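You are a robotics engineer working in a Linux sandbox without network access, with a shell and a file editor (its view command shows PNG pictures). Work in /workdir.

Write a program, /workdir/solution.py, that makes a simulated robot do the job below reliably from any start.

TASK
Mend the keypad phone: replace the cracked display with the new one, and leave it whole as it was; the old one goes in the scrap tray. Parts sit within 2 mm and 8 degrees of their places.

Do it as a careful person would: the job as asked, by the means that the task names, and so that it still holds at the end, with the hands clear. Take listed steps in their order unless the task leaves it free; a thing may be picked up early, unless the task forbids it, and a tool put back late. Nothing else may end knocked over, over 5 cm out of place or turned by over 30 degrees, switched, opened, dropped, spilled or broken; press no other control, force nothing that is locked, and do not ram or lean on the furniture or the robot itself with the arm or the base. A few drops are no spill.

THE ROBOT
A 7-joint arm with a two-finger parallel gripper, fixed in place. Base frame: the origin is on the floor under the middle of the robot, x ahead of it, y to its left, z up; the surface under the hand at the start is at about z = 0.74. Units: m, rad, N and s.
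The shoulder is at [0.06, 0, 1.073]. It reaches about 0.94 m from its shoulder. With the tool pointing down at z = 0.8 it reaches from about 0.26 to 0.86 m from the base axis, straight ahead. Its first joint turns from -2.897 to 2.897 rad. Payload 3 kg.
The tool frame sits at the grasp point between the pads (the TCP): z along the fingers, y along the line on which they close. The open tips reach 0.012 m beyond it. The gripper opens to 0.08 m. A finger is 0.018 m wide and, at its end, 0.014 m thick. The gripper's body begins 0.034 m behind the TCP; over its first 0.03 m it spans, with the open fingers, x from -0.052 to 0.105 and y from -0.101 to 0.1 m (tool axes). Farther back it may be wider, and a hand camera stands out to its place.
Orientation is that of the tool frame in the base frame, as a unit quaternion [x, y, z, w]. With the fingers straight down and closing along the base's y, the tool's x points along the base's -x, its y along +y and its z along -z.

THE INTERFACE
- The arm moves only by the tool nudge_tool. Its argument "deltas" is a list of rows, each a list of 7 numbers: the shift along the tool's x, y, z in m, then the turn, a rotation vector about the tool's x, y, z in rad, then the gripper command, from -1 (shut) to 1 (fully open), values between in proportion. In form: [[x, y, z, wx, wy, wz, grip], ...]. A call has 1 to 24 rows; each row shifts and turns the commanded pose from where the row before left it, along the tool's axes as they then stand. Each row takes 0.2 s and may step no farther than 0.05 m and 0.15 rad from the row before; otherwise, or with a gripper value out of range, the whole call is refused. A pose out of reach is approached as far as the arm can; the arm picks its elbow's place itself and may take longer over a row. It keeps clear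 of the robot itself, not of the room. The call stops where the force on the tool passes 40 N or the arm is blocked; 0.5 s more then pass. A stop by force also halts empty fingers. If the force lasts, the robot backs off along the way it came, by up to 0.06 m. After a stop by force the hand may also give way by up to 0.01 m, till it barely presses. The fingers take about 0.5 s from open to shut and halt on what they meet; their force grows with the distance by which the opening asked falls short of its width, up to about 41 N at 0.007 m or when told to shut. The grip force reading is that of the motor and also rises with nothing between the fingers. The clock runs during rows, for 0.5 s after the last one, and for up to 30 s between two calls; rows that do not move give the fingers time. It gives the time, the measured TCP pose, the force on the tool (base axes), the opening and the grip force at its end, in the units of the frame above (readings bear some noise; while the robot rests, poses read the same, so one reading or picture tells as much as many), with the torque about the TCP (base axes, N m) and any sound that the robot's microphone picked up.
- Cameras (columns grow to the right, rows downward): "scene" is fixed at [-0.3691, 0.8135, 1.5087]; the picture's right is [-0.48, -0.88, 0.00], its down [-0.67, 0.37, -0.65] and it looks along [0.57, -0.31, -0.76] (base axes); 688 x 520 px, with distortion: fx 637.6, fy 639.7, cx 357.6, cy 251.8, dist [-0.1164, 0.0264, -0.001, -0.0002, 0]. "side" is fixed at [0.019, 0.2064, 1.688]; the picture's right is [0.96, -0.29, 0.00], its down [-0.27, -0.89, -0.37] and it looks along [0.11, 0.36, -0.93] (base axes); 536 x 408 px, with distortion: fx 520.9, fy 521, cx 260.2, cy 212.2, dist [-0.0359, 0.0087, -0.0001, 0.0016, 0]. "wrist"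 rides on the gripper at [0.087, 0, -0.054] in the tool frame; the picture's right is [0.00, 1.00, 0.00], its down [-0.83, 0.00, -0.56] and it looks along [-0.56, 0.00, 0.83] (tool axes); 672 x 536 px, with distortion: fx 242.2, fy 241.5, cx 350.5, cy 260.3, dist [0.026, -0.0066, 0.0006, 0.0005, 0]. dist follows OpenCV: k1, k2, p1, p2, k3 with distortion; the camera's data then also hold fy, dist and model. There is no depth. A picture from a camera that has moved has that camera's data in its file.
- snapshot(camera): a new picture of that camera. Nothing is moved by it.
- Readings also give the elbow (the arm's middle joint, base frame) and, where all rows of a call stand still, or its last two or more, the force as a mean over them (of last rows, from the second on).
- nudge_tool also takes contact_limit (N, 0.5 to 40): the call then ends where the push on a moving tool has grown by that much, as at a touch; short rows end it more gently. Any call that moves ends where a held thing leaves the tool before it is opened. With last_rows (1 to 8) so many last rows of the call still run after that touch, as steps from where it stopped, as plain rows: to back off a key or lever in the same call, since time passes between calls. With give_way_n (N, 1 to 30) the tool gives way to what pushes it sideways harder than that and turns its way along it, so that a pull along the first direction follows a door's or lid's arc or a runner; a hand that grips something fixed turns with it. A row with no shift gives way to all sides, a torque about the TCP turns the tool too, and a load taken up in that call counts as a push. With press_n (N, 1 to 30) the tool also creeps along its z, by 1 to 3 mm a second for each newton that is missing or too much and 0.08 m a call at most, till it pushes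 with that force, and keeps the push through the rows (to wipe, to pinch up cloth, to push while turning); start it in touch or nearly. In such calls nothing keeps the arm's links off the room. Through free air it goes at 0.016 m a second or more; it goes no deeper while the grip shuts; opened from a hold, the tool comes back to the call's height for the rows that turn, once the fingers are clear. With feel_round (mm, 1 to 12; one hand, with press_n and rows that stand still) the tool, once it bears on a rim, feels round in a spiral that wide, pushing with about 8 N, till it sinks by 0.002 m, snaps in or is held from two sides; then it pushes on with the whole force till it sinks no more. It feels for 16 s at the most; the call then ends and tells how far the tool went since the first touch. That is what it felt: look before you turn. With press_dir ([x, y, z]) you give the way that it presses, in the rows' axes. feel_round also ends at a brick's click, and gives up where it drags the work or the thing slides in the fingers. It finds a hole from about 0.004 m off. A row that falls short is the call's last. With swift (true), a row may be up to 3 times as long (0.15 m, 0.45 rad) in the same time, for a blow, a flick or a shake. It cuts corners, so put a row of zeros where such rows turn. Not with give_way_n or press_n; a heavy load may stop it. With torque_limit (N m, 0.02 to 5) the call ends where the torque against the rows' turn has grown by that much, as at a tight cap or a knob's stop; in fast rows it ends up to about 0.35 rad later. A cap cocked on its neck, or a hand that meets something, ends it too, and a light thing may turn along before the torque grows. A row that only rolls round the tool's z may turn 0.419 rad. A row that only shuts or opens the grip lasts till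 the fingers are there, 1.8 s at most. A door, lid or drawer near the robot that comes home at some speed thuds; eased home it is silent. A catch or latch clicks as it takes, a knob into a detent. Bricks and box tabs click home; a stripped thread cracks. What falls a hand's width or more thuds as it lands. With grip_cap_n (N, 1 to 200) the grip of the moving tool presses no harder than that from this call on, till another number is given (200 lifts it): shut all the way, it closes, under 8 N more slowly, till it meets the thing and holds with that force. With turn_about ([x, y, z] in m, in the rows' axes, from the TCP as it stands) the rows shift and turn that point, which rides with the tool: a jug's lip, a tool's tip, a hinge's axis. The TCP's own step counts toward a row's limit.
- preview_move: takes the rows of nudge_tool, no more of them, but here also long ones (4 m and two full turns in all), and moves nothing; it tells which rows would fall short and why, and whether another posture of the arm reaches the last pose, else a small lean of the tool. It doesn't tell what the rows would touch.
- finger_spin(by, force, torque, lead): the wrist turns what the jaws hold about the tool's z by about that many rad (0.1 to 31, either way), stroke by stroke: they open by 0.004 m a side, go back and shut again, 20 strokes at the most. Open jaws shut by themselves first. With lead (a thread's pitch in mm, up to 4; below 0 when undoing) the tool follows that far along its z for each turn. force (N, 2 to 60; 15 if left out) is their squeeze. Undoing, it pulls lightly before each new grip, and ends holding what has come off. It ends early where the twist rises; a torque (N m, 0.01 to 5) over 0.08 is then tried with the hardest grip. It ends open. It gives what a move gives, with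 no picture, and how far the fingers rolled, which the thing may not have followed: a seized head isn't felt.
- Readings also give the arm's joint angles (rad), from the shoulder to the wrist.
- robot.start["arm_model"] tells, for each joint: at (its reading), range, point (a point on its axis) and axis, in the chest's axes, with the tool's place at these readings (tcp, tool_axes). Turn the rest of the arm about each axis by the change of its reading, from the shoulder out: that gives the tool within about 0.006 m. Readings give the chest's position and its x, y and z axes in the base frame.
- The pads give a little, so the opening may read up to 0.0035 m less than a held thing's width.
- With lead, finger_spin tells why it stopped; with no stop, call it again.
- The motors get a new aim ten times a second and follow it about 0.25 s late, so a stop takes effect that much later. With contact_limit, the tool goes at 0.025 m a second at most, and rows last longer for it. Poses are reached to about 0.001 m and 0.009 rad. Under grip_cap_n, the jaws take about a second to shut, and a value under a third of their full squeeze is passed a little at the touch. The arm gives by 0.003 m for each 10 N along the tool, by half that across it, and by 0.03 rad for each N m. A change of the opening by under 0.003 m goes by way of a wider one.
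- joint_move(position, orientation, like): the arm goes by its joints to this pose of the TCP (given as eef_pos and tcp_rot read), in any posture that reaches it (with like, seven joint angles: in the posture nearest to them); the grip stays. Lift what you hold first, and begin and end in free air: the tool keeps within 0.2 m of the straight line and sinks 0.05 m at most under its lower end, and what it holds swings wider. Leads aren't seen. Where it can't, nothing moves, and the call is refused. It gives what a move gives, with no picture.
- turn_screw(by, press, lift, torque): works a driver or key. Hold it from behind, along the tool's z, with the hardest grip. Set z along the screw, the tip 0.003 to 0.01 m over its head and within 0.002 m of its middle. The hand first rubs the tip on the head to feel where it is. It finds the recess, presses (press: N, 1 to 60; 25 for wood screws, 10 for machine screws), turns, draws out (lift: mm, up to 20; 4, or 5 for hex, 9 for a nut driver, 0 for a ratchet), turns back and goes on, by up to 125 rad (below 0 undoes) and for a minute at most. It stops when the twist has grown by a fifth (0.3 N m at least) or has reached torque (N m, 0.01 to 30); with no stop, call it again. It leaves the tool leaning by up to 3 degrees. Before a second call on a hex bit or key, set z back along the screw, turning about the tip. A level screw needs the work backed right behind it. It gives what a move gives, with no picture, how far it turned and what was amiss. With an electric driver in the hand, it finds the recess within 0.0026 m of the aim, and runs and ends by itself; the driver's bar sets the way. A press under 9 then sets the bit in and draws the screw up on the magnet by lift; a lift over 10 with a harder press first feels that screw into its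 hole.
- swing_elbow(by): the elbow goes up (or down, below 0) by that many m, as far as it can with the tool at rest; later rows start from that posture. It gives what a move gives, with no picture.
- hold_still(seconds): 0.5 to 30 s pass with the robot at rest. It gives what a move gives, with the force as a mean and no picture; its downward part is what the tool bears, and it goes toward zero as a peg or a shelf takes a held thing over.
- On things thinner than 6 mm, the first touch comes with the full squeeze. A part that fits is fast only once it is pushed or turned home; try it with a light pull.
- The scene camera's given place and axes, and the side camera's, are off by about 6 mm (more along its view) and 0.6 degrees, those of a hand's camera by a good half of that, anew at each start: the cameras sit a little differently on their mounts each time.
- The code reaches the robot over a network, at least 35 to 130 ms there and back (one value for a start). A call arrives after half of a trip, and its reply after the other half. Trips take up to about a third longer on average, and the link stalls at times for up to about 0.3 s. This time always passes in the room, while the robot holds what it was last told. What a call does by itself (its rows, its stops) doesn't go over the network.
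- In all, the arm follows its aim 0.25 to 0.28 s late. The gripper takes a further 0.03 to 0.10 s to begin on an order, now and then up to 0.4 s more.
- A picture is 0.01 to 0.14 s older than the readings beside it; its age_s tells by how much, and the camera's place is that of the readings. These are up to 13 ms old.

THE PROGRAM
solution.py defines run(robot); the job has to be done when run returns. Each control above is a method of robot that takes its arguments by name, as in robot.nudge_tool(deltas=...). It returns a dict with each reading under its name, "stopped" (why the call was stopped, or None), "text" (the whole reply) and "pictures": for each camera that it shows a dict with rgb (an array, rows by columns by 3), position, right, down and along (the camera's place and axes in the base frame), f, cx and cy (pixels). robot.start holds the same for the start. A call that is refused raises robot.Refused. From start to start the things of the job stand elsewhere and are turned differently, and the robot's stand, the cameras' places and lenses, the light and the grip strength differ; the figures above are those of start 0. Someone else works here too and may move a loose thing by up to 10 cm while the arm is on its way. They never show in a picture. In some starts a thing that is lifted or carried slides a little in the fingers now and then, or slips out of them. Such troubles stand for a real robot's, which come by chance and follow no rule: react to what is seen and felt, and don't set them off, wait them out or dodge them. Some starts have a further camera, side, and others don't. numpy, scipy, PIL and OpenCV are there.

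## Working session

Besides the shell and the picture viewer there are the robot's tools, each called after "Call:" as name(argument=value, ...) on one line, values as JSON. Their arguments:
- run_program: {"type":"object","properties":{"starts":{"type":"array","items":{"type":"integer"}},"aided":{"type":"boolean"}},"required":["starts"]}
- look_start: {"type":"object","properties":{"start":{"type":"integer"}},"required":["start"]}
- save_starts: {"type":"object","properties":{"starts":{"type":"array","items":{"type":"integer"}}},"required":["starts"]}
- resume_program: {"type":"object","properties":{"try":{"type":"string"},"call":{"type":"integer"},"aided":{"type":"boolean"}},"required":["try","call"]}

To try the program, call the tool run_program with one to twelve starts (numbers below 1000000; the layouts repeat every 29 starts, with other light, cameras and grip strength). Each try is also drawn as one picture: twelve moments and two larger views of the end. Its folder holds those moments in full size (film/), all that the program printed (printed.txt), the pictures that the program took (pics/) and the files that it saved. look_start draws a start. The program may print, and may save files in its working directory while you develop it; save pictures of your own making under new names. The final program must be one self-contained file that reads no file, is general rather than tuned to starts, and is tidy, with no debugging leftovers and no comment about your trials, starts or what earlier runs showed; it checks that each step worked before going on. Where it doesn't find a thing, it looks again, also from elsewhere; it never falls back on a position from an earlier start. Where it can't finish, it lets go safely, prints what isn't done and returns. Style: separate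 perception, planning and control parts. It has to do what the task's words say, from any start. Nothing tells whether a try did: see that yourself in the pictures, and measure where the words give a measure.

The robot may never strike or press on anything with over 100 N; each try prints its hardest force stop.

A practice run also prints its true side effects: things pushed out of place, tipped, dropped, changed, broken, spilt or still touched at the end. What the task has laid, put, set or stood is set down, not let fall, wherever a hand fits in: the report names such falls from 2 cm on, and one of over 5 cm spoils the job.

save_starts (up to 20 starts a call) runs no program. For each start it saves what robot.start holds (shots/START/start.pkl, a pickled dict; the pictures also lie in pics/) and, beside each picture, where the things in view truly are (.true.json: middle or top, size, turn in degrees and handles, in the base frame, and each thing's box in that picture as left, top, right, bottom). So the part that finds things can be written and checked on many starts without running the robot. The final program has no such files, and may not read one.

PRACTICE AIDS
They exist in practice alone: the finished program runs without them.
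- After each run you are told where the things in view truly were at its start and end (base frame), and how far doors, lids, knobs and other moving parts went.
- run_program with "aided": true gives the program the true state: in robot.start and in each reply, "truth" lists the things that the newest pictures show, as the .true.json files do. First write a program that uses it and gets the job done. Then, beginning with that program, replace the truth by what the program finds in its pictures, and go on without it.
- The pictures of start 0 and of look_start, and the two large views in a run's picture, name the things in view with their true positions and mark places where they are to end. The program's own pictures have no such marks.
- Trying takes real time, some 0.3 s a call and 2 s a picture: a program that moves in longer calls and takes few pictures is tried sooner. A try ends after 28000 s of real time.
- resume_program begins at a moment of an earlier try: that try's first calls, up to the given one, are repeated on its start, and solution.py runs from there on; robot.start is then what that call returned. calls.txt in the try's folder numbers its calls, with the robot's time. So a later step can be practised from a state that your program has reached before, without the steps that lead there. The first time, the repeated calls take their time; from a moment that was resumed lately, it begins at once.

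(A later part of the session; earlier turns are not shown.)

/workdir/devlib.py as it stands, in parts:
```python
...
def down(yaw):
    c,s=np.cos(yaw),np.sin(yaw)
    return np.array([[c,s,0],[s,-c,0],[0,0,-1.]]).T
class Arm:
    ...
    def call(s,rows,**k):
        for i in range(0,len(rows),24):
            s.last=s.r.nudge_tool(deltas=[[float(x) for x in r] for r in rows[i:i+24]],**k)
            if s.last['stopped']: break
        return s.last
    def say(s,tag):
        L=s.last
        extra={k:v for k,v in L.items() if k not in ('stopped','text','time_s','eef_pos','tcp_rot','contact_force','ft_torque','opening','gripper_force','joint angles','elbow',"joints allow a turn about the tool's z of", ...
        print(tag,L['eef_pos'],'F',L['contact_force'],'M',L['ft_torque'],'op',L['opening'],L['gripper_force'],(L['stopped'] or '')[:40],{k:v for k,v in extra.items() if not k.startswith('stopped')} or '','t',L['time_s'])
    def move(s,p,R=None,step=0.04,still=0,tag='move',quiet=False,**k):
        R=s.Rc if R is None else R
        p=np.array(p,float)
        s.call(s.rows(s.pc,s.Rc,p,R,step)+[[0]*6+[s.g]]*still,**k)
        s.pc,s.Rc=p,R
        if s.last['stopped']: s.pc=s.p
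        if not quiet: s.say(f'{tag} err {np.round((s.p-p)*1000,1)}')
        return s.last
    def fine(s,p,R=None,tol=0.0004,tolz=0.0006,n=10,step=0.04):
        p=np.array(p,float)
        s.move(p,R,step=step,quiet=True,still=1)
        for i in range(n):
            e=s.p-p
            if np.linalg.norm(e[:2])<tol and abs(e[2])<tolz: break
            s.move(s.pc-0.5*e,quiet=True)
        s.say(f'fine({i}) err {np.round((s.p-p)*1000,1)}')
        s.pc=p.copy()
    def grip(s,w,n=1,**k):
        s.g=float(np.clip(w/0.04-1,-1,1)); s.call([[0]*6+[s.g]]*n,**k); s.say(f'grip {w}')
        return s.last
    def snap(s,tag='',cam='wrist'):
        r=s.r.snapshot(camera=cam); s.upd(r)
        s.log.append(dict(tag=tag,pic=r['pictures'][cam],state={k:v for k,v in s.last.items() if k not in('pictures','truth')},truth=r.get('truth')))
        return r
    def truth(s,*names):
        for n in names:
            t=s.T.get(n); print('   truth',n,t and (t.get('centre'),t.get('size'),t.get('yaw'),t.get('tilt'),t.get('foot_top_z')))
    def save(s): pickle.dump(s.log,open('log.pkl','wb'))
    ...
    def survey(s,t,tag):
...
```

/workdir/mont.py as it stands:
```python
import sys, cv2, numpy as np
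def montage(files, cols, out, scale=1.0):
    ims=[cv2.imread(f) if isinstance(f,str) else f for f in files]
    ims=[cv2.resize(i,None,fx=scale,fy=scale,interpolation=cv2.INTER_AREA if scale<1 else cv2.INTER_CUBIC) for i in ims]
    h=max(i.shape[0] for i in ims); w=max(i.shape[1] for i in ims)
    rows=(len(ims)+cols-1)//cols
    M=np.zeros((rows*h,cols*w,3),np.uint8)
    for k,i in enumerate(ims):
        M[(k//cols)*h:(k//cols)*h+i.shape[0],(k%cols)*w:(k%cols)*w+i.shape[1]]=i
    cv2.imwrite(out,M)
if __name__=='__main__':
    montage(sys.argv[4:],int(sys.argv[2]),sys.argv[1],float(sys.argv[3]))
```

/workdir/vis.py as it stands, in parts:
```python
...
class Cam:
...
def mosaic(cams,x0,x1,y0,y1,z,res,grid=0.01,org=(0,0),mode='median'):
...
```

View /workdir/v/a.png

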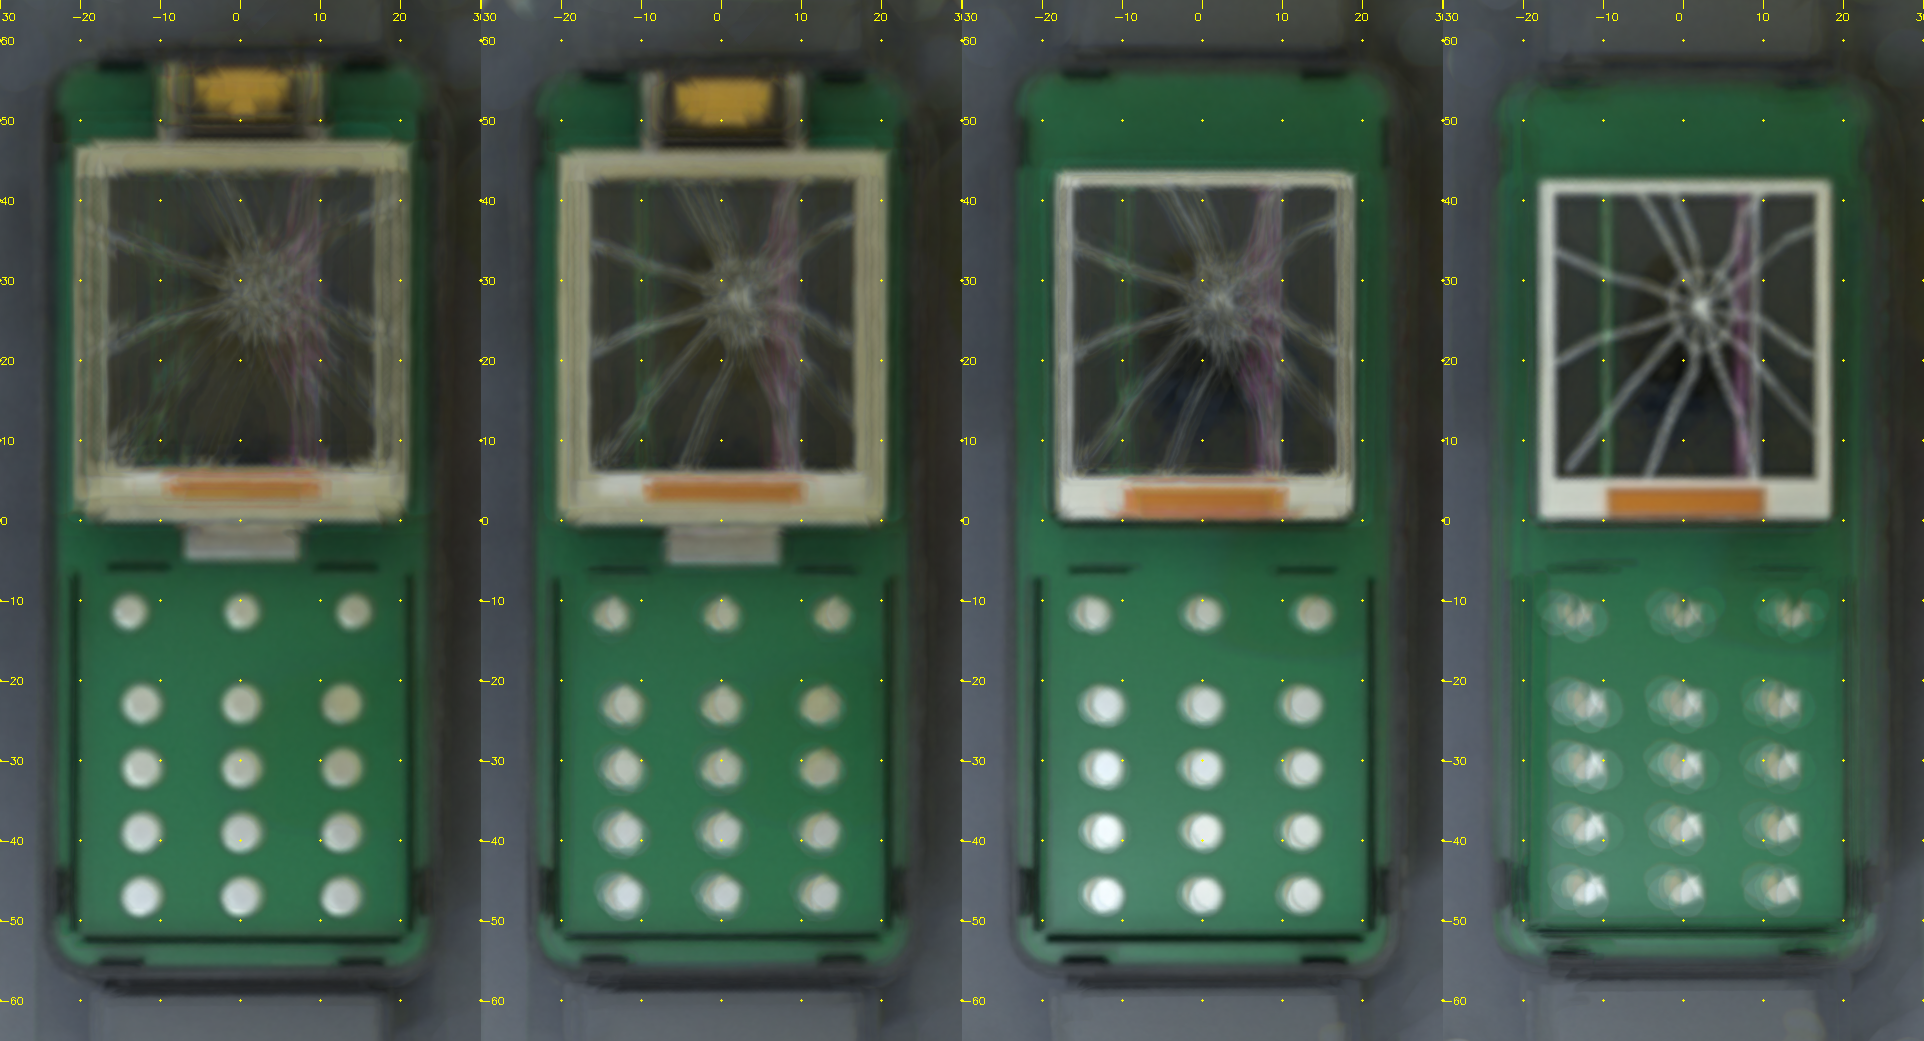

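View /workdir/v/b.png

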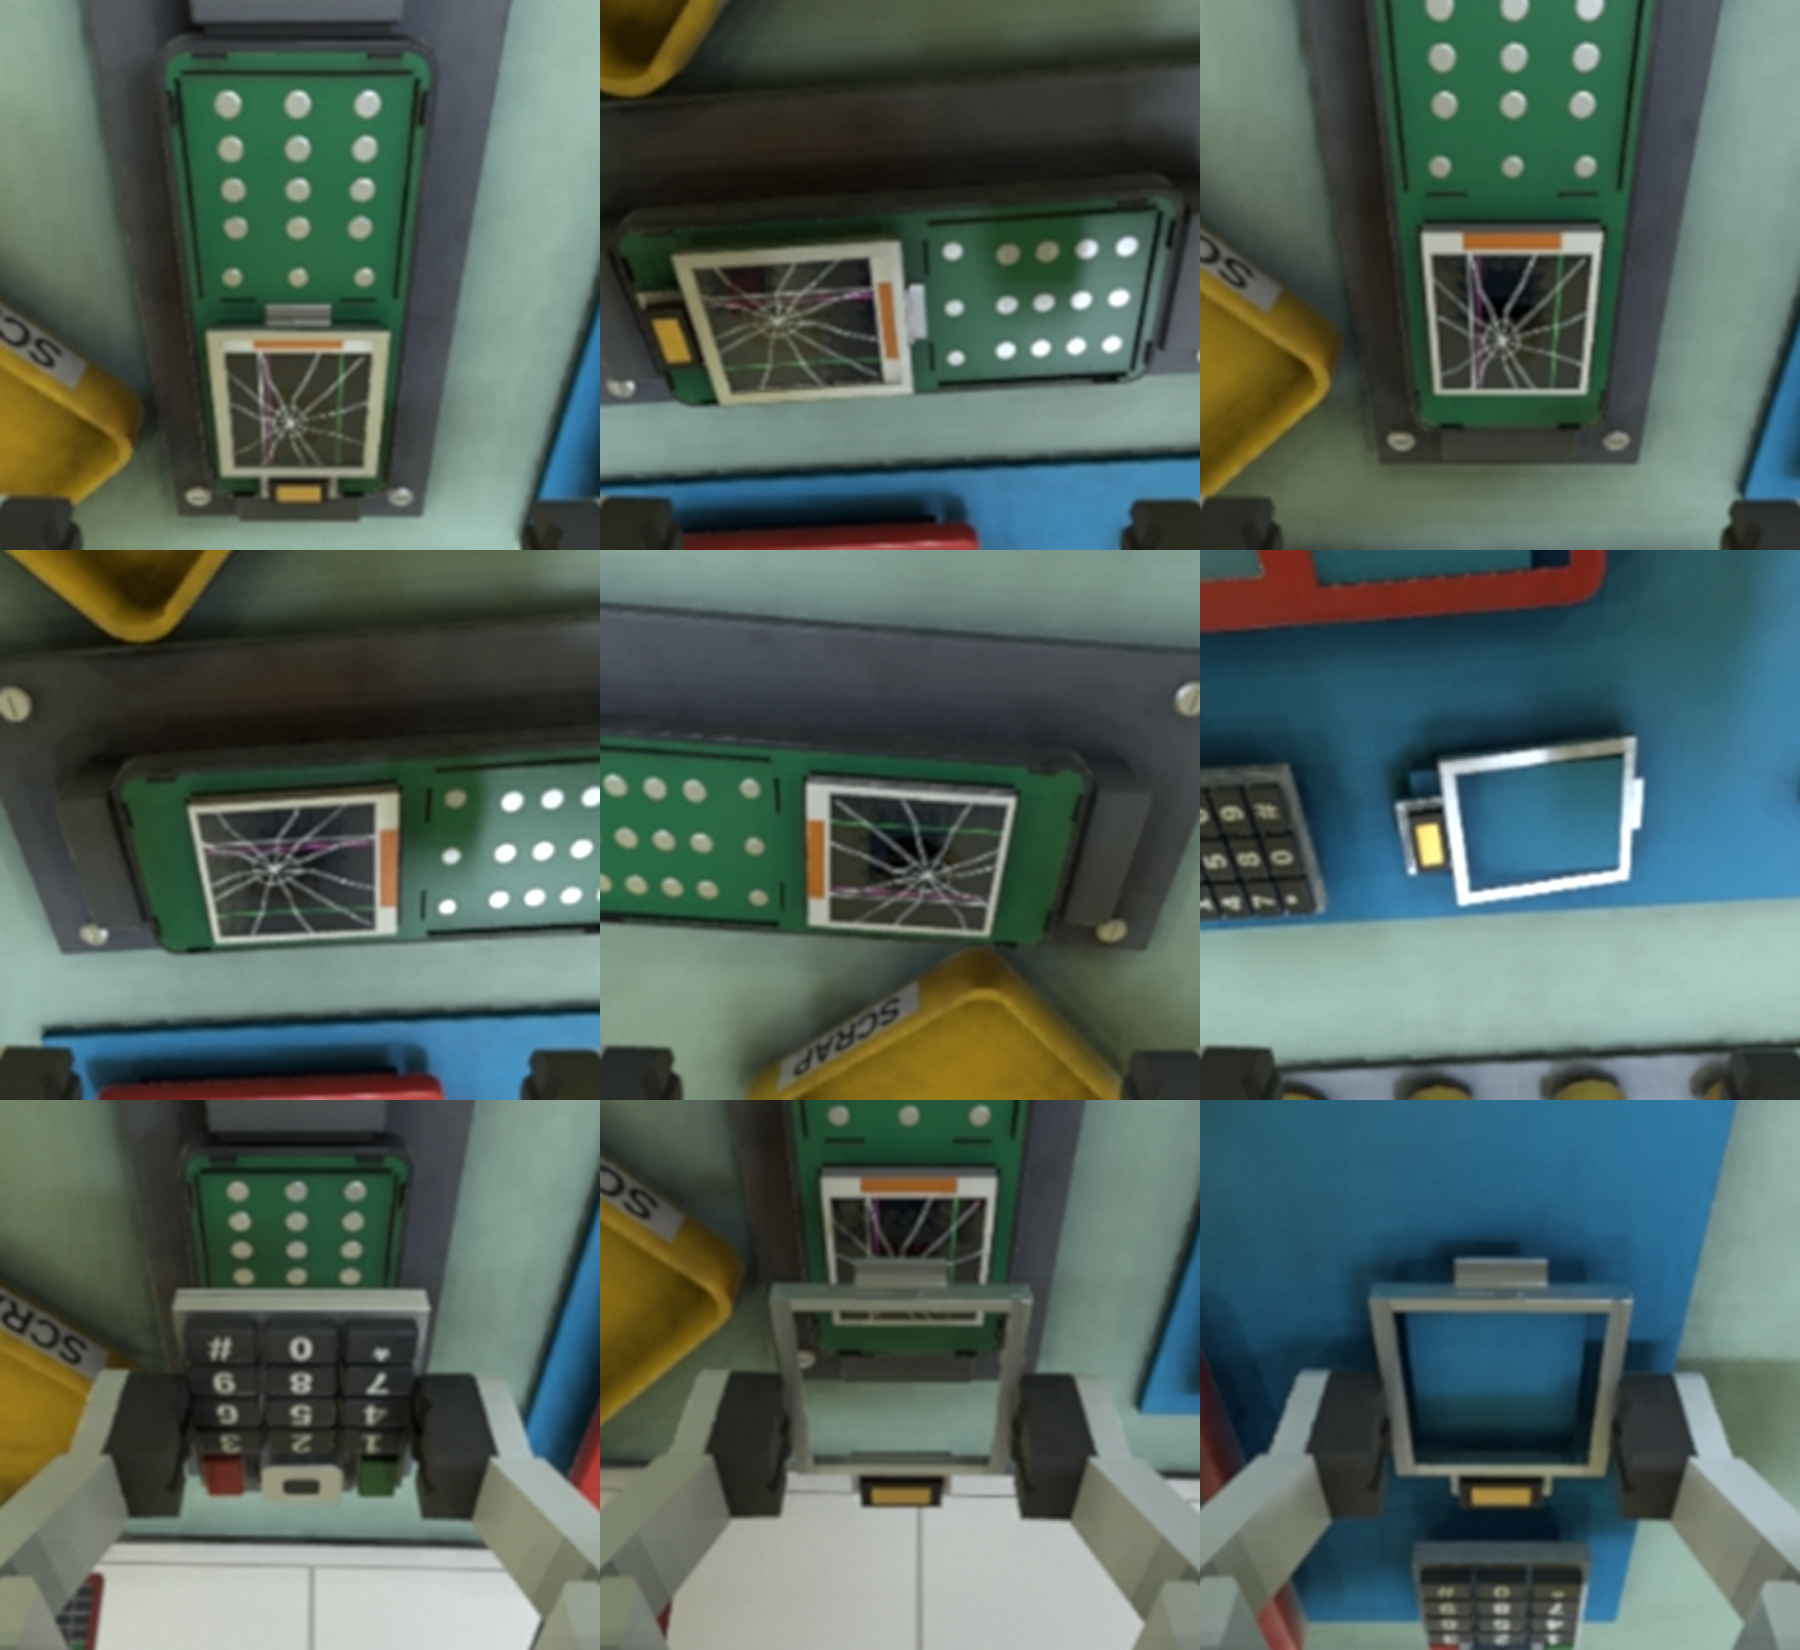

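```bash
cd /workdir; python3 - <<'E'
import re
s=open('devlib.py').read()
i=s.index('    def fine('); j=s.index('    def grip(')
s=s[:i]+'''    def fine(s,p,R=None,tol=0.00035,tolz=0.0006,n=12,step=0.04):
        p=np.array(p,float); R=s.Rc if R is None else R
        s.move(p,R,step=step,quiet=True,still=1); off=[]
        for i in range(n):
            e=s.p-p
            if np.linalg.norm(e[:2])<tol and abs(e[2])<tolz: break
            off.append(s.p-s.pc); b=np.sum(off,0)/(len(off)+1)
            s.move(p-b+np.random.uniform(-3e-4,3e-4,3),R@Rot.from_rotvec(np.random.uniform(-.002,.002,3)).as_matrix(),quiet=True)
        s.say(f'fine({i}) err {np.round((s.p-p)*1000,1)}')
'''+s[j:]
open('devlib.py','w').write(s)
E
cat > solution.py <<'E'
import sys; sys.path.insert(0,'/workdir')
from devlib import *
def run(robot):
    a=Arm(robot)
    c=np.array([0.12,0.5993,0]); m=c+[-0.155,-0.015,0]
    R=down(-np.pi/2)
    src=c+[0,0.021,0]; names=('cracked display','new display')
    a.move(src+[0,0,0.82],R,quiet=True)
    a.grip(0.043)
    a.fine(src+[0,0,0.7838],R)
    a.grip(0,n=5,grip_cap_n=20); a.snap('old gripped')
    for i in range(5): a.move(a.pc+[0,0,0.001])
    a.move(a.pc+[0,0,0.03],step=0.01); a.snap('old held');a.truth(*names)
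    t=np.array([0.237,0.643,0])
    a.move(t+[0,0,0.82],step=0.03)
    a.move(t+[0,0,0.765],step=0.02)
    a.move(t+[0,0,0.75],step=0.002,contact_limit=3,tag='set'); a.snap('old down'); a.truth(*names)
    a.grip(0.043,n=3); a.snap('old released'); a.truth(*names)
    a.move(t+[0,0,0.83],step=0.02)
    a.survey(c+[0,0.02,0.775],'bare')
    n=np.array([0.197,0.4673,0]); Rn=down(-np.pi/2+np.radians(8))
    a.survey(n+[0,0,0.757],'new')
    a.move(n+[0,0,0.80],Rn); a.grip(0.05)
    a.fine(n+[0,0,0.7668],Rn)
    a.grip(0,n=5,grip_cap_n=20); a.snap('new gripped')
    a.move(a.pc+[0,0,0.005],step=0.001)
    a.move(a.pc+[0,0,0.05],step=0.01); a.snap('new held');a.truth(*names)
    a.move(src+[0,0,0.82],R,step=0.03)
    a.fine(src+[0,0,0.788],R); a.snap('new above');a.truth(*names)
    for i in range(9):
        a.move(src+[0,0,0.787-i*0.0008],R,still=2)
    a.snap('new pressed');a.truth(*names)
    a.save()
E
```

```text
(no output)
```

Call:
resume_program(try="010_start0", call=240, aided=true)

```text
start 0: the program ran to its end; ended at 374 s after 105 calls; force stops 0; side effects: kp display is still touched; picture: runs/011_start0/film.png
truly, at the start (base frame, m): new display middle [0.197, 0.468, 0.755], turned 8.0 degrees; keypad middle [0.12, 0.572, 0.774], turned 0.0 degrees; menu rocker middle [0.12, 0.588, 0.777], turned 0.0 degrees; display frame middle [0.12, 0.625, 0.773], turned 0.0 degrees; front cover middle [0.12, 0.6, 0.774], turned 0.0 degrees; cracked display middle [0.12, 0.621, 0.772], turned 0.0 degrees; scrap top [0.237, 0.643, 0.744], turned -46.0 degrees; thumb nut middle [-0.193, 0.529, 0.752], turned 180.0 degrees; nylon washer middle [-0.238, 0.481, 0.755], turned 0.0 degrees; thumb nut middle [-0.193, 0.582, 0.752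], turned 180.0 degrees; nylon washer middle [-0.238, 0.547, 0.755], turned 0.0 degrees; work rest middle [-0.035, 0.585, 0.75], turned 0.0 degrees; corner block middle [-0.301, 0.48, 0.753], turned 0.0 degrees; thumb nut middle [-0.193, 0.634, 0.752], turned 180.0 degrees; nylon washer middle [-0.238, 0.613, 0.755], turned 0.0 degrees; fittings board middle [-0.25, 0.58, 0.746], turned 0.0 degrees
truly, at the end (base frame, m): new display middle [0.118, 0.623, 0.773], turned 0.0 degrees; ear speaker middle [-0.076, 0.623, 0.758], turned 0.0 degrees; keypad middle [-0.075, 0.677, 0.757], turned 0.0 degrees; menu rocker middle [-0.075, 0.692, 0.76], turned 0.0 degrees; display frame middle [-0.076, 0.6, 0.754], turned 0.0 degrees; front cover middle [0.0, 0.639, 0.757], turned 0.0 degrees; cracked display middle [0.238, 0.643, 0.746], turned 0.0 degrees; scrap top [0.237, 0.643, 0.744], turned -46.0 degrees; scrap tray middle [0.237, 0.643, 0.751], turned -46.0 degrees; work rest middle [-0.035, 0.585, 0.75], turned 0.0 degrees; display rest middle [0.197, 0.468, 0.746], turned 5.0 degrees; keypad phone leaflet middle [0.117, 0.846, 0.873], turned -1.0 degrees; thumb nut middle [-0.193, 0.634, 0.752], turned 180.0 degrees; thumb nut middle [-0.193, 0.582, 0.752], turned 180.0 degrees; thumb nut middle [-0.193, 0.687, 0.752], turned 180.0 degrees; thumb nut middle [-0.193, 0.529, 0.752], turned 180.0 degrees
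.767] F [0.0, -0.2, 0.2] M [-0.01, -0.02, -0.02] op 0.0349 18.8  {'mean force': [0.07, 0.13, 0.15]} t 347.4
move err [-2.3  1.1 -1.5] [0.1958, 0.4672, 0.7707] F [0.1, -0.2, 0.0] M [0.01, 0.01, 0.01] op 0.0349 19.6   t 349.3
move err [-2.2  2.4 -2. ] [0.1959, 0.4685, 0.8202] F [0.0, -0.7, 0.9] M [0.0, 0.02, 0.0] op 0.0349 18.9   t 350.9
   truth cracked display ([0.238, 0.643, 0.746], [0.036, 0.042, 0.004], 0.0, 0, [0.744, 0.748])
   truth new display ([0.196, 0.469, 0.809], [0.036, 0.042, 0.004], 8.0, 2, [0.806, 0.812])
move err [-2.5  0.5 -1.8] [0.1175, 0.6208, 0.8182] F [0.8, 0.1, -0.5] M [0.01, 0.0, 0.02] op 0.0349 19.1   t 352.8
fine(11) err [-0.3  0.7  0.7] [0.1197, 0.621, 0.7887] F [-1.0, 0.1, -0.9] M [0.01, 0.0, 0.0] op 0.0349 19.2   t 363.3
   truth cracked display ([0.238, 0.643, 0.746], [0.036, 0.042, 0.004], 0.0, 0, [0.744, 0.748])
   truth new display ([0.12, 0.621, 0.778], [0.036, 0.042, 0.004], 0.0, 2, [0.775, 0.78])
move err [-1.3  1.2 -1.9] [0.1187, 0.6215, 0.7851] F [0.6, 0.2, -0.9] M [0.01, -0.03, -0.02] op 0.0349 18.2  {'mean force': [-0.4, -0.23, 0.11]} t 364.6
move err [-1.3  1.2 -1.2] [0.1187, 0.6215, 0.785] F [-0.2, 0.5, 2.8] M [-0.04, 0.03, 0.02] op 0.0349 19.2  {'mean force': [-0.01, -0.19, 2.15]} t 365.8
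move err [-1.4  1.2 -0.4] [0.1186, 0.6215, 0.785] F [0.3, 0.6, 2.5] M [-0.03, 0.02, 0.01] op 0.0349 18.7  {'mean force': [0.19, 0.44, 2.27]} t 367.0
move err [-1.9  1.8  0.2] [0.1181, 0.6221, 0.7848] F [0.1, 0.3, 4.9] M [-0.15, 0.09, 0.04] op 0.0349 18.9  {'mean force': [0.19, -1.19, 4.36]} t 368.2
move err [-1.9  1.9  1. ] [0.1181, 0.6222, 0.7848] F [0.3, -0.6, 4.1] M [-0.07, 0.08, 0.03] op 0.0349 19.1  {'mean force': [0.1, -0.42, 4.74]} t 369.4
move err [-2.   2.1  1.7] [0.118, 0.6224, 0.7847] F [-0.4, -2.2, 6.3] M [-0.14, 0.09, 0.0] op 0.0349 18.8  {'mean force': [-0.01, -1.27, 6.63]} t 370.6
move err [-1.9  2.2  2.3] [0.1181, 0.6225, 0.7845] F [0.1, 0.1, 10.1] M [-0.13, 0.17, 0.0] op 0.0349 18.9  {'mean force': [-0.46, 0.11, 9.75]} t 371.8
move err [-2.   2.1  2.5] [0.118, 0.6224, 0.7839] F [-0.2, -0.7, 11.2] M [-0.1, 0.21, -0.04] op 0.0349 19.1  {'mean force': [-0.26, -0.4, 11.02]} t 373.0
move err [-2.   2.1  3.3] [0.118, 0.6224, 0.7839] F [-0.4, -1.0, 11.0] M [-0.1, 0.18, 0.03] op 0.0349 18.4  {'mean force': [-0.44, -0.51, 10.63]} t 374.1
   truth cracked display ([0.238, 0.643, 0.746], [0.036, 0.042, 0.004], 0.0, 0, [0.744, 0.748])
   truth new display ([0.118, 0.623, 0.773], [0.036, 0.042, 0.004], 0.0, 0, [0.771, 0.775])
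```

```bash
cd /workdir; d=$(ls -d runs/* | tail -1); echo $d; tail -2 runs/010_start0/calls.txt; cut -c1-200 $d/printed.txt | head -24
```

```text
runs/011_start0
239 260.5 s snapshot
240 262.5 s nudge_tool
grip 0.043 [0.1156, 0.6211, 0.8206] F [0.6, -1.0, -0.9] M [-0.01, 0.01, 0.01] op 0.045 0.1  {'mean force': [-0.01, -0.15, -0.14]} t 264.9
fine(11) err [ 0.6 -0.2 -0.4] [0.1206, 0.6201, 0.7834] F [-0.2, 0.3, -0.3] M [0.01, 0.01, -0.03] op 0.0433 0.1   t 275.4
grip 0 [0.1204, 0.6195, 0.7837] F [0.6, 0.4, 2.4] M [0.03, 0.02, 0.01] op 0.0352 18.3  {'mean force': [0.39, 0.19, 0.92]} t 277.4
move err [ 0.1 -1.4  1. ] [0.1211, 0.619, 0.7847] F [-0.3, -0.1, 0.8] M [0.01, 0.0, -0.02] op 0.0352 18.2   t 278.4
move err [-0.8 -0.9  1.3] [0.1202, 0.6195, 0.786] F [-0.6, 0.3, 0.2] M [-0.01, -0.02, -0.02] op 0.0352 17.9   t 279.1
move err [-0.9 -1.   0.1] [0.1201, 0.6194, 0.7858] F [-1.1, -0.5, -0.7] M [-0.01, 0.02, -0.04] op 0.0352 18.5   t 280.1
move err [-1.  -1.1  0.2] [0.12, 0.6193, 0.7869] F [0.2, -0.4, 0.3] M [0.01, -0.02, -0.01] op 0.0352 18.5   t 280.9
move err [-0.9 -1.1  0.3] [0.1201, 0.6193, 0.788] F [0.2, 0.5, -0.2] M [0.0, 0.02, -0.01] op 0.0352 18.7   t 281.7
move err [-1.5 -0.8 -0.4] [0.1195, 0.6196, 0.8173] F [-0.1, -0.3, -0.4] M [0.03, 0.04, 0.0] op 0.0352 18.9   t 282.9
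   truth cracked display ([0.12, 0.621, 0.806], [0.036, 0.042, 0.004], 0.0, 0, [0.803, 0.808])
   truth new display None
move err [-1.1 -3.6  0.6] [0.2359, 0.6394, 0.8206] F [-0.8, 0.0, 0.0] M [-0.02, -0.01, 0.02] op 0.0352 18.3   t 284.4
move err [ 0.3 -1.5  1.6] [0.2373, 0.6415, 0.7666] F [0.3, -0.3, 0.0] M [-0.02, 0.01, 0.01] op 0.0352 18.7   t 285.6
set err [ 0.7 -1.9  8. ] [0.2377, 0.6411, 0.758] F [-0.5, -0.2, 1.2] M [-0.02, 0.03, 0.01] op 0.0352 18.6 stopped in row 7: the force on the tool   t 287.7
   truth cracked display ([0.238, 0.643, 0.746], [0.036, 0.042, 0.004], 0.0, 0, [0.744, 0.748])
   truth new display None
grip 0.043 [0.2376, 0.6411, 0.7579] F [0.0, -0.4, -0.1] M [0.02, -0.01, 0.02] op 0.0433 0.1  {'mean force': [0.19, -0.03, -0.11]} t 290.1
   truth cracked display ([0.238, 0.643, 0.746], [0.036, 0.042, 0.004], 0.0, 0, [0.744, 0.748])
   truth new display None
move err [ 0.1 -0.3 -1.2] [0.2371, 0.6427, 0.8288] F [0.1, -0.5, -0.1] M [-0.02, -0.02, -0.04] op 0.0433 0.0   t 291.6
grip 0.08 [0.2371, 0.643, 0.8291] F [-0.2, -1.5, 0.5] M [0.03, -0.01, -0.03] op 0.08 0.1  {'mean force': [0.02, 0.32, -0.26]} t 293.4
grip 0.08 [0.1183, 0.6198, 0.8299] F [0.8, 0.1, -0.1] M [0.0, 0.03, -0.01] op 0.08 0.0  {'mean force': [-0.16, 0.22, -0.23]} t 316.9
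move err [-2.6  0.3 -1.3] [0.1944, 0.4676, 0.7987] F [-1.2, -0.4, 0.1] M [0.0, -0.02, 0.0] op 0.08 0.0   t 340.1
grip 0.05 [0.1947, 0.4674, 0.7992] F [0.2, -0.2, 0.7] M [0.02, -0.01, 0.01] op 0.0499 0.0  {'mean force': [-0.19, -0.05, -0.06]} t 341.9
```

```bash
cd /workdir; python3 - <<'E'
from vis import *
from mont import montage
L=pickle.load(open('runs/011_start0/log.pkl','rb')); he=np.load('runs/008_start0/he.npy')
def cs(t): return [Cam(l['pic'],he) for l in L if l['tag']==t]
ims=[mosaic(cs(t),0.09,0.15,0.58,0.665,z,0.000125,org=(0.12,0.6)) for t,z in (('bare',0.770),('bare',0.771))]
ims+=[mosaic(cs('new'),0.15,0.245,0.415,0.52,z,0.00018,org=(0.197,0.468)) for z in (0.743,0.757)]
A=cs('bare')
ims+=[cv2.resize(c.rgb[160:380,250:450,::-1],None,fx=2.6,fy=2.6,interpolation=cv2.INTER_CUBIC) for c in (A[0],A[2])]
ims+=[cv2.resize(c.rgb[220:440,250:450,::-1],None,fx=2.6,fy=2.6,interpolation=cv2.INTER_CUBIC) for c in cs('new held')+cs('new pressed')]
montage(ims,4,'v/a.png',0.9)
E
```

```text
(no output)
```

View /workdir/v/a.png

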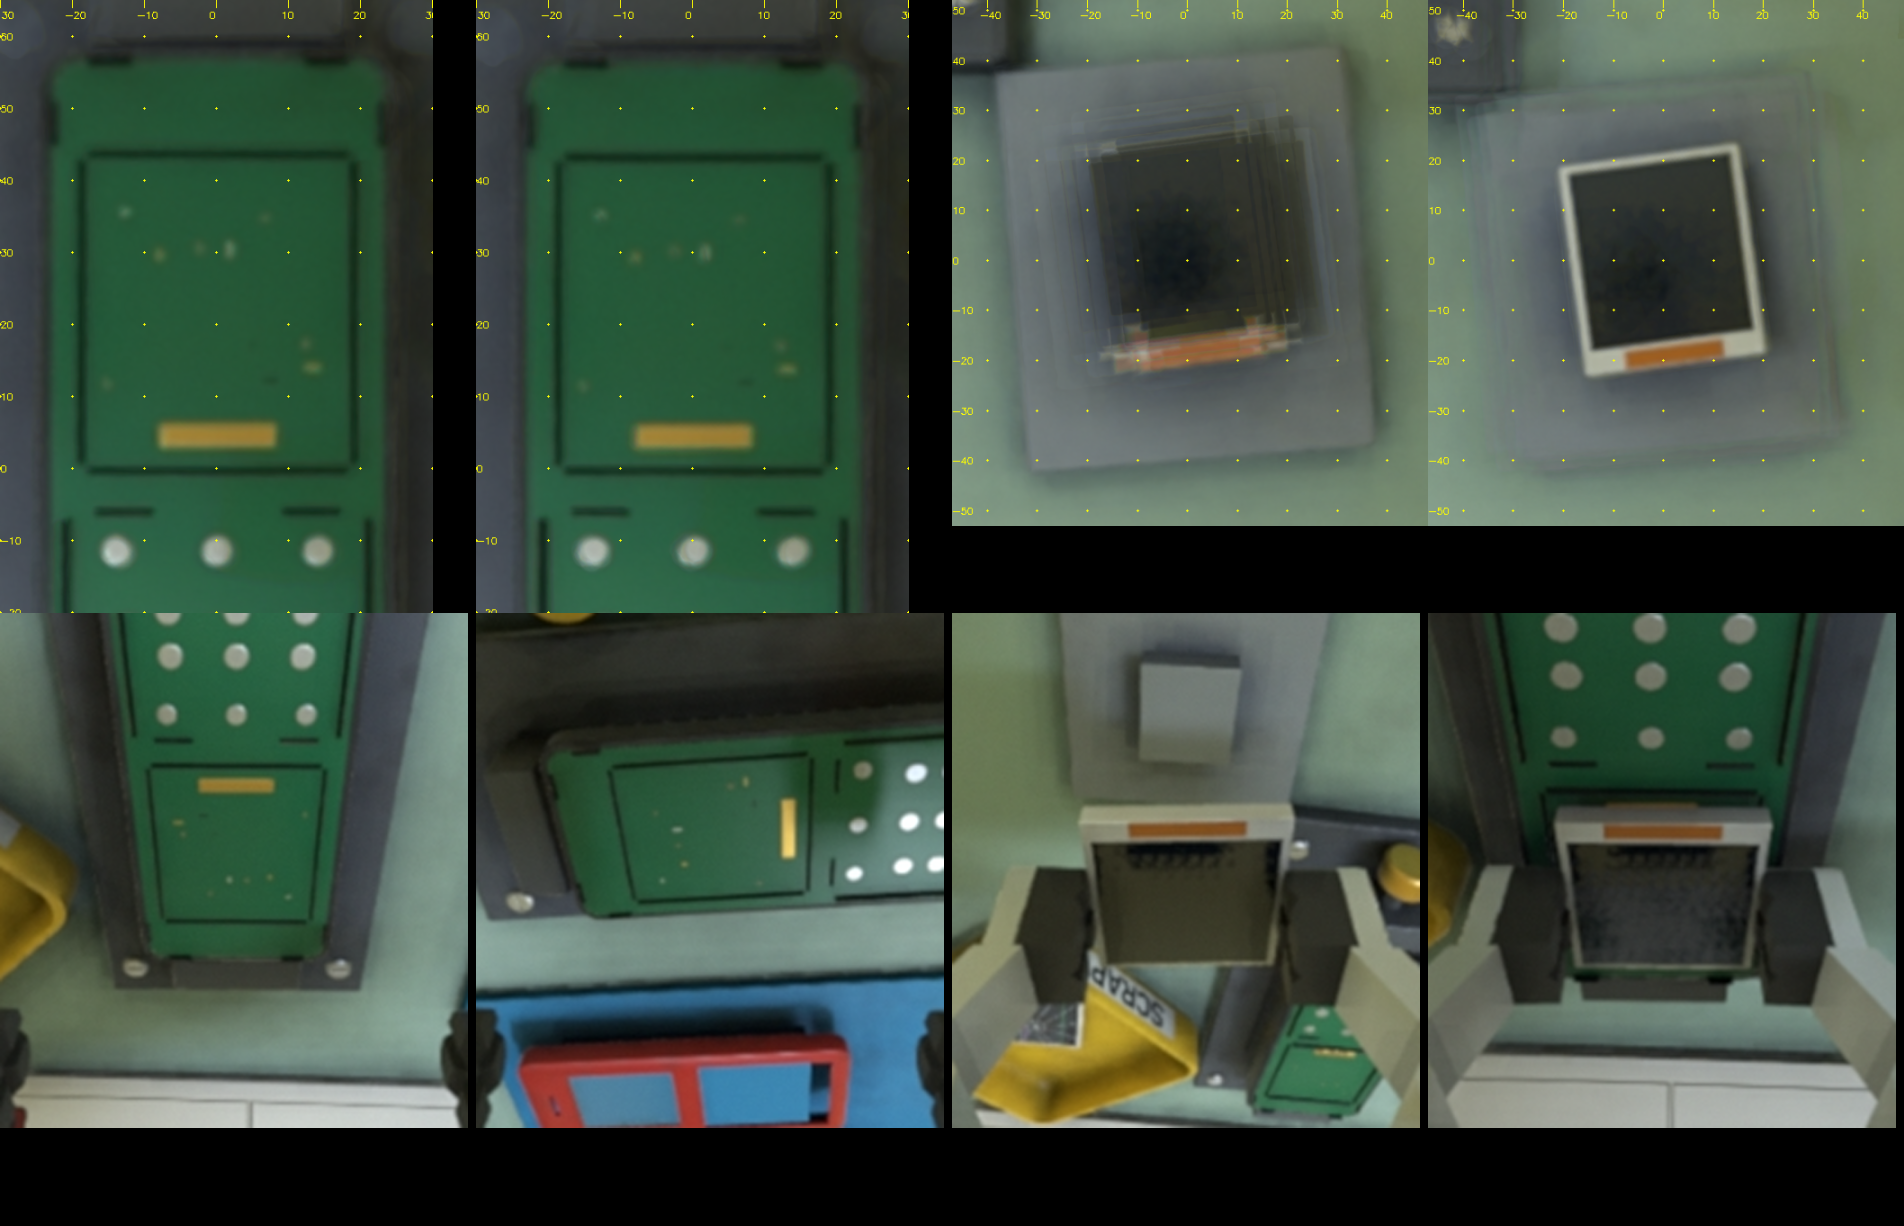

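```bash
cd /workdir; tail -16 runs/011_start0/calls.txt | head -7; python3 - <<'E'
s=open('devlib.py').read()
i=s.index('    def fine('); j=s.index('    def grip(')
s=s[:i]+'''    def learn(s,k):
        s.pc=s.pc+k*(s.p-s.pc); s.Rc=Rot.from_rotvec(k*Rot.from_matrix(s.R@s.Rc.T).as_rotvec()).as_matrix()@s.Rc
    def fine(s,p,R=None,tol=0.00035,tolz=0.0006,n=12,step=0.04,quiet=False):
        p=np.array(p,float); R=s.Rc if R is None else R
        s.move(p,R,step=step,quiet=True,still=1)
        for i in range(n):
            e=s.p-p; s.learn(1/(i+1.5))
            if np.linalg.norm(e[:2])<tol and abs(e[2])<tolz: break
            s.move(p+np.random.uniform(-3e-4,3e-4,3),R@Rot.from_rotvec(np.random.uniform(-.002,.002,3)).as_matrix(),quiet=True)
        if not quiet: s.say(f'fine({i}) err {np.round((s.p-p)*1000,1)}')
'''+s[j:]
open('devlib.py','w').write(s)
E
cat > solution.py <<'E'
import sys; sys.path.insert(0,'/workdir')
from devlib import *
def run(robot):
    a=Arm(robot,g=-1)
    c=np.array([0.12,0.5993,0])
    R=down(-np.pi/2)
    src=c+[0,0.0215,0]; names=('new display',)
    for off in ([0,0],[1,0],[0,1],[-1,-1],[1.5,-0.7]):
        a.fine(src+[off[0]*1e-3,off[1]*1e-3,0.787],R)
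        a.call([[0]*6+[-1]]*5,press_n=3); a.say('press')
        a.call([[0]*6+[-1]]*3,press_n=6,feel_round=2); a.say('feel'); print(a.last['text'].split('chest axes')[1].split('\n',1)[-1])
        a.snap('x');a.truth(*names)
        a.pc=a.p-[0,0,0.0015]
        a.move(a.pc+[0,0,0.006],step=0.002)
    a.save()
E
```

```text
330 360.1 s nudge_tool
331 360.9 s nudge_tool
332 361.7 s nudge_tool
333 362.5 s nudge_tool
334 363.3 s nudge_tool
335 363.4 s snapshot
336 364.6 s nudge_tool
```

Call:
resume_program(try="011_start0", call=335, aided=true)

```text
start 0: the program ran to its end; ended at 442 s after 50 calls; force stops 0; side effects: kp display is still touched; picture: runs/012_start0/film.png
truly, at the start (base frame, m): new display middle [0.197, 0.468, 0.755], turned 8.0 degrees; keypad middle [0.12, 0.572, 0.774], turned 0.0 degrees; menu rocker middle [0.12, 0.588, 0.777], turned 0.0 degrees; display frame middle [0.12, 0.625, 0.773], turned 0.0 degrees; front cover middle [0.12, 0.6, 0.774], turned 0.0 degrees; cracked display middle [0.12, 0.621, 0.772], turned 0.0 degrees; scrap top [0.237, 0.643, 0.744], turned -46.0 degrees; thumb nut middle [-0.193, 0.529, 0.752], turned 180.0 degrees; nylon washer middle [-0.238, 0.481, 0.755], turned 0.0 degrees; thumb nut middle [-0.193, 0.582, 0.752], turned 180.0 degrees; nylon washer middle [-0.238, 0.547, 0.755], turned 0.0 degrees; work rest middle [-0.035, 0.585, 0.75], turned 0.0 degrees; corner block middle [-0.301, 0.48, 0.753], turned 0.0 degrees; thumb nut middle [-0.193, 0.634, 0.752], turned 180.0 degrees; nylon washer middle [-0.238, 0.613, 0.755], turned 0.0 degrees; fittings board middle [-0.25, 0.58, 0.746], turned 0.0 degrees
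truly, at the end (base frame, m): new display middle [0.118, 0.616, 0.777], turned 1.0 degrees; ear speaker middle [-0.076, 0.623, 0.758], turned 0.0 degrees; keypad middle [-0.075, 0.677, 0.757], turned 0.0 degrees; menu rocker middle [-0.075, 0.692, 0.76], turned 0.0 degrees; display frame middle [-0.076, 0.6, 0.754], turned 0.0 degrees; front cover middle [0.0, 0.639, 0.757], turned 0.0 degrees; cracked display middle [0.237, 0.643, 0.746], turned 0.0 degrees; scrap top [0.237, 0.643, 0.744], turned -46.0 degrees; scrap tray middle [0.237, 0.643, 0.751], turned -46.0 degrees; work rest middle [-0.035, 0.585, 0.75], turned 0.0 degrees; display rest middle [0.197, 0.468, 0.746], turned 5.0 degrees; keypad phone leaflet middle [0.117, 0.846, 0.873], turned -1.0 degrees; thumb nut middle [-0.193, 0.634, 0.752], turned 180.0 degrees; thumb nut middle [-0.193, 0.582, 0.752], turned 180.0 degrees; thumb nut middle [-0.193, 0.687, 0.752], turned 180.0 degrees; thumb nut middle [-0.193, 0.529, 0.752], turned 180.0 degrees
006, 0.0]} t 388.4
stopped in row 3: it sank and bears again, or is held from two sides; the commanded pose is now the measured one
   truth new display ([0.122, 0.621, 0.773], [0.036, 0.042, 0.004], 0.0, 2, [0.77, 0.775])
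move err [0.3 0.1 1.2] [0.122, 0.6206, 0.7895] F [0.6, 0.2, 0.1] M [0.01, 0.01, -0.01] op 0.0352 19.1   t 389.8
fine(2) err [ 0.1 -0.3  0.6] [0.1201, 0.6215, 0.7876] F [0.3, 0.1, -0.3] M [0.0, -0.04, -0.02] op 0.0352 18.3   t 392.4
press [0.1203, 0.6218, 0.7845] F [0.2, -0.2, 3.9] M [0.02, 0.09, 0.01] op 0.0352 19.5  {'mean force': [0.03, -0.25, 2.0]} t 393.9
feel [0.1196, 0.6163, 0.7841] F [1.6, -0.6, 6.0] M [-0.14, 0.1, 0.05] op 0.0352 18.7  {'mean force': [0.33, -0.25, 5.88], 'the tool went since the first touch': [-0.0006, -0.0053, -0.0003]} t 401.6
: [[1.0, 0.0, 0.0], [0.0, 1.0, 0.0002], [0.0, -0.0002, 1.0]]
   truth new display ([0.12, 0.617, 0.773], [0.036, 0.042, 0.004], -1.0, 1, [0.771, 0.776])
move err [-0.1  0.2 -2.4] [0.1195, 0.6165, 0.7862] F [-0.3, 0.4, -0.1] M [0.03, -0.04, 0.02] op 0.0352 19.0   t 402.8
fine(8) err [-0.2 -0.1  0.3] [0.1188, 0.6197, 0.7873] F [-1.3, -0.5, 0.7] M [0.01, -0.04, 0.01] op 0.0352 19.0   t 410.3
press [0.1184, 0.6194, 0.7846] F [0.2, 0.4, 1.2] M [0.03, 0.08, 0.02] op 0.0352 19.0  {'mean force': [-0.01, -0.09, 1.75]} t 411.9
feel [0.1137, 0.6202, 0.7837] F [-1.2, -0.6, 6.0] M [-0.01, 0.09, 0.0] op 0.0352 18.9  {'mean force': [0.15, -0.09, 5.86], 'the tool went since the first touch': [-0.0046, 0.0004, -0.0007]} t 428.9
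: [[1.0, 0.0, 0.0], [0.0, 1.0, 0.0001], [0.0, -0.0001, 1.0]]
   truth new display ([0.114, 0.621, 0.773], [0.036, 0.042, 0.004], 1.0, 0, [0.771, 0.775])
move err [ 1.5 -1.1 -0.6] [0.1152, 0.6191, 0.7876] F [0.4, 0.0, 0.6] M [0.03, 0.04, -0.02] op 0.0352 18.4   t 430.2
fine(2) err [ 0.  -0.1  0.3] [0.1215, 0.62, 0.7873] F [1.4, -0.1, 0.1] M [-0.02, 0.03, -0.01] op 0.0352 19.1   t 432.8
press [0.1215, 0.6201, 0.7838] F [0.3, -0.7, 2.7] M [-0.06, -0.08, -0.05] op 0.0352 19.0  {'mean force': [-0.29, -0.27, 1.53]} t 434.4
feel [0.1196, 0.6142, 0.7836] F [5.1, -3.2, 6.7] M [-0.1, 0.05, -0.06] op 0.0352 19.2  {'mean force': [0.28, -1.12, 6.0], 'the tool went since the first touch': [-0.0018, -0.0061, -0.0001]} t 440.6
: [[1.0, 0.0, -0.0001], [0.0, 1.0, 0.0002], [0.0001, -0.0002, 1.0]]
   truth new display ([0.12, 0.615, 0.773], [0.036, 0.042, 0.004], 1.0, 0, [0.771, 0.775])
move err [-2.   1.2 -0.8] [0.1176, 0.6154, 0.7873] F [-1.1, 0.6, -0.3] M [0.0, 0.01, 0.03] op 0.0352 19.0   t 441.9
```

```bash
cd /workdir; d=$(ls -d runs/* | tail -1); echo $d; cut -c1-260 $d/printed.txt | head -14
```

```text
runs/012_start0
fine(1) err [-0.2 -0.2 -0.5] [0.1198, 0.6206, 0.7865] F [-0.4, 0.4, 0.2] M [0.02, -0.03, 0.0] op 0.0352 18.4   t 364.7
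press [0.1203, 0.6205, 0.7837] F [-1.2, -1.4, 3.4] M [-0.05, 0.01, 0.02] op 0.0352 18.6  {'mean force': [-0.26, -0.53, 1.6]} t 366.3
feel [0.1207, 0.6198, 0.7838] F [-0.3, 0.2, -0.1] M [-0.01, 0.02, -0.03] op 0.0352 19.1 stopped in row 3: it sank and bears agai {'mean force': [0.14, -0.44, 5.44], 'the tool went since the first touch': [0.0005, -0.0009, 0.0]} t 369.9
stopped in row 3: it sank and bears again, or is held from two sides; the commanded pose is now the measured one
   truth new display ([0.121, 0.621, 0.773], [0.036, 0.042, 0.004], 0.0, 2, [0.77, 0.775])
move err [0.2 0.7 1.5] [0.1209, 0.6205, 0.7898] F [-0.4, 0.9, -0.1] M [-0.02, 0.01, -0.02] op 0.0352 18.8   t 371.2
fine(11) err [ 0.1 -0.9 -1.2] [0.1211, 0.6199, 0.7858] F [-0.5, -0.5, 0.1] M [-0.02, 0.02, 0.01] op 0.0352 18.6   t 381.9
press [0.1213, 0.6198, 0.7837] F [0.3, -1.1, 3.1] M [-0.04, 0.1, 0.01] op 0.0352 19.1  {'mean force': [0.02, -0.75, 2.52]} t 383.4
feel [0.1217, 0.6205, 0.7838] F [-1.4, -0.1, 0.6] M [-0.01, 0.0, 0.02] op 0.0352 19.6 stopped in row 3: it sank and bears agai {'mean force': [0.48, -0.47, 5.99], 'the tool went since the first touch': [0.0005, 0.0006, 0.0]} t 388.4
stopped in row 3: it sank and bears again, or is held from two sides; the commanded pose is now the measured one
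   truth new display ([0.122, 0.621, 0.773], [0.036, 0.042, 0.004], 0.0, 2, [0.77, 0.775])
move err [0.3 0.1 1.2] [0.122, 0.6206, 0.7895] F [0.6, 0.2, 0.1] M [0.01, 0.01, -0.01] op 0.0352 19.1   t 389.8
fine(2) err [ 0.1 -0.3  0.6] [0.1201, 0.6215, 0.7876] F [0.3, 0.1, -0.3] M [0.0, -0.04, -0.02] op 0.0352 18.3   t 392.4
press [0.1203, 0.6218, 0.7845] F [0.2, -0.2, 3.9] M [0.02, 0.09, 0.01] op 0.0352 19.5  {'mean force': [0.03, -0.25, 2.0]} t 393.9
```

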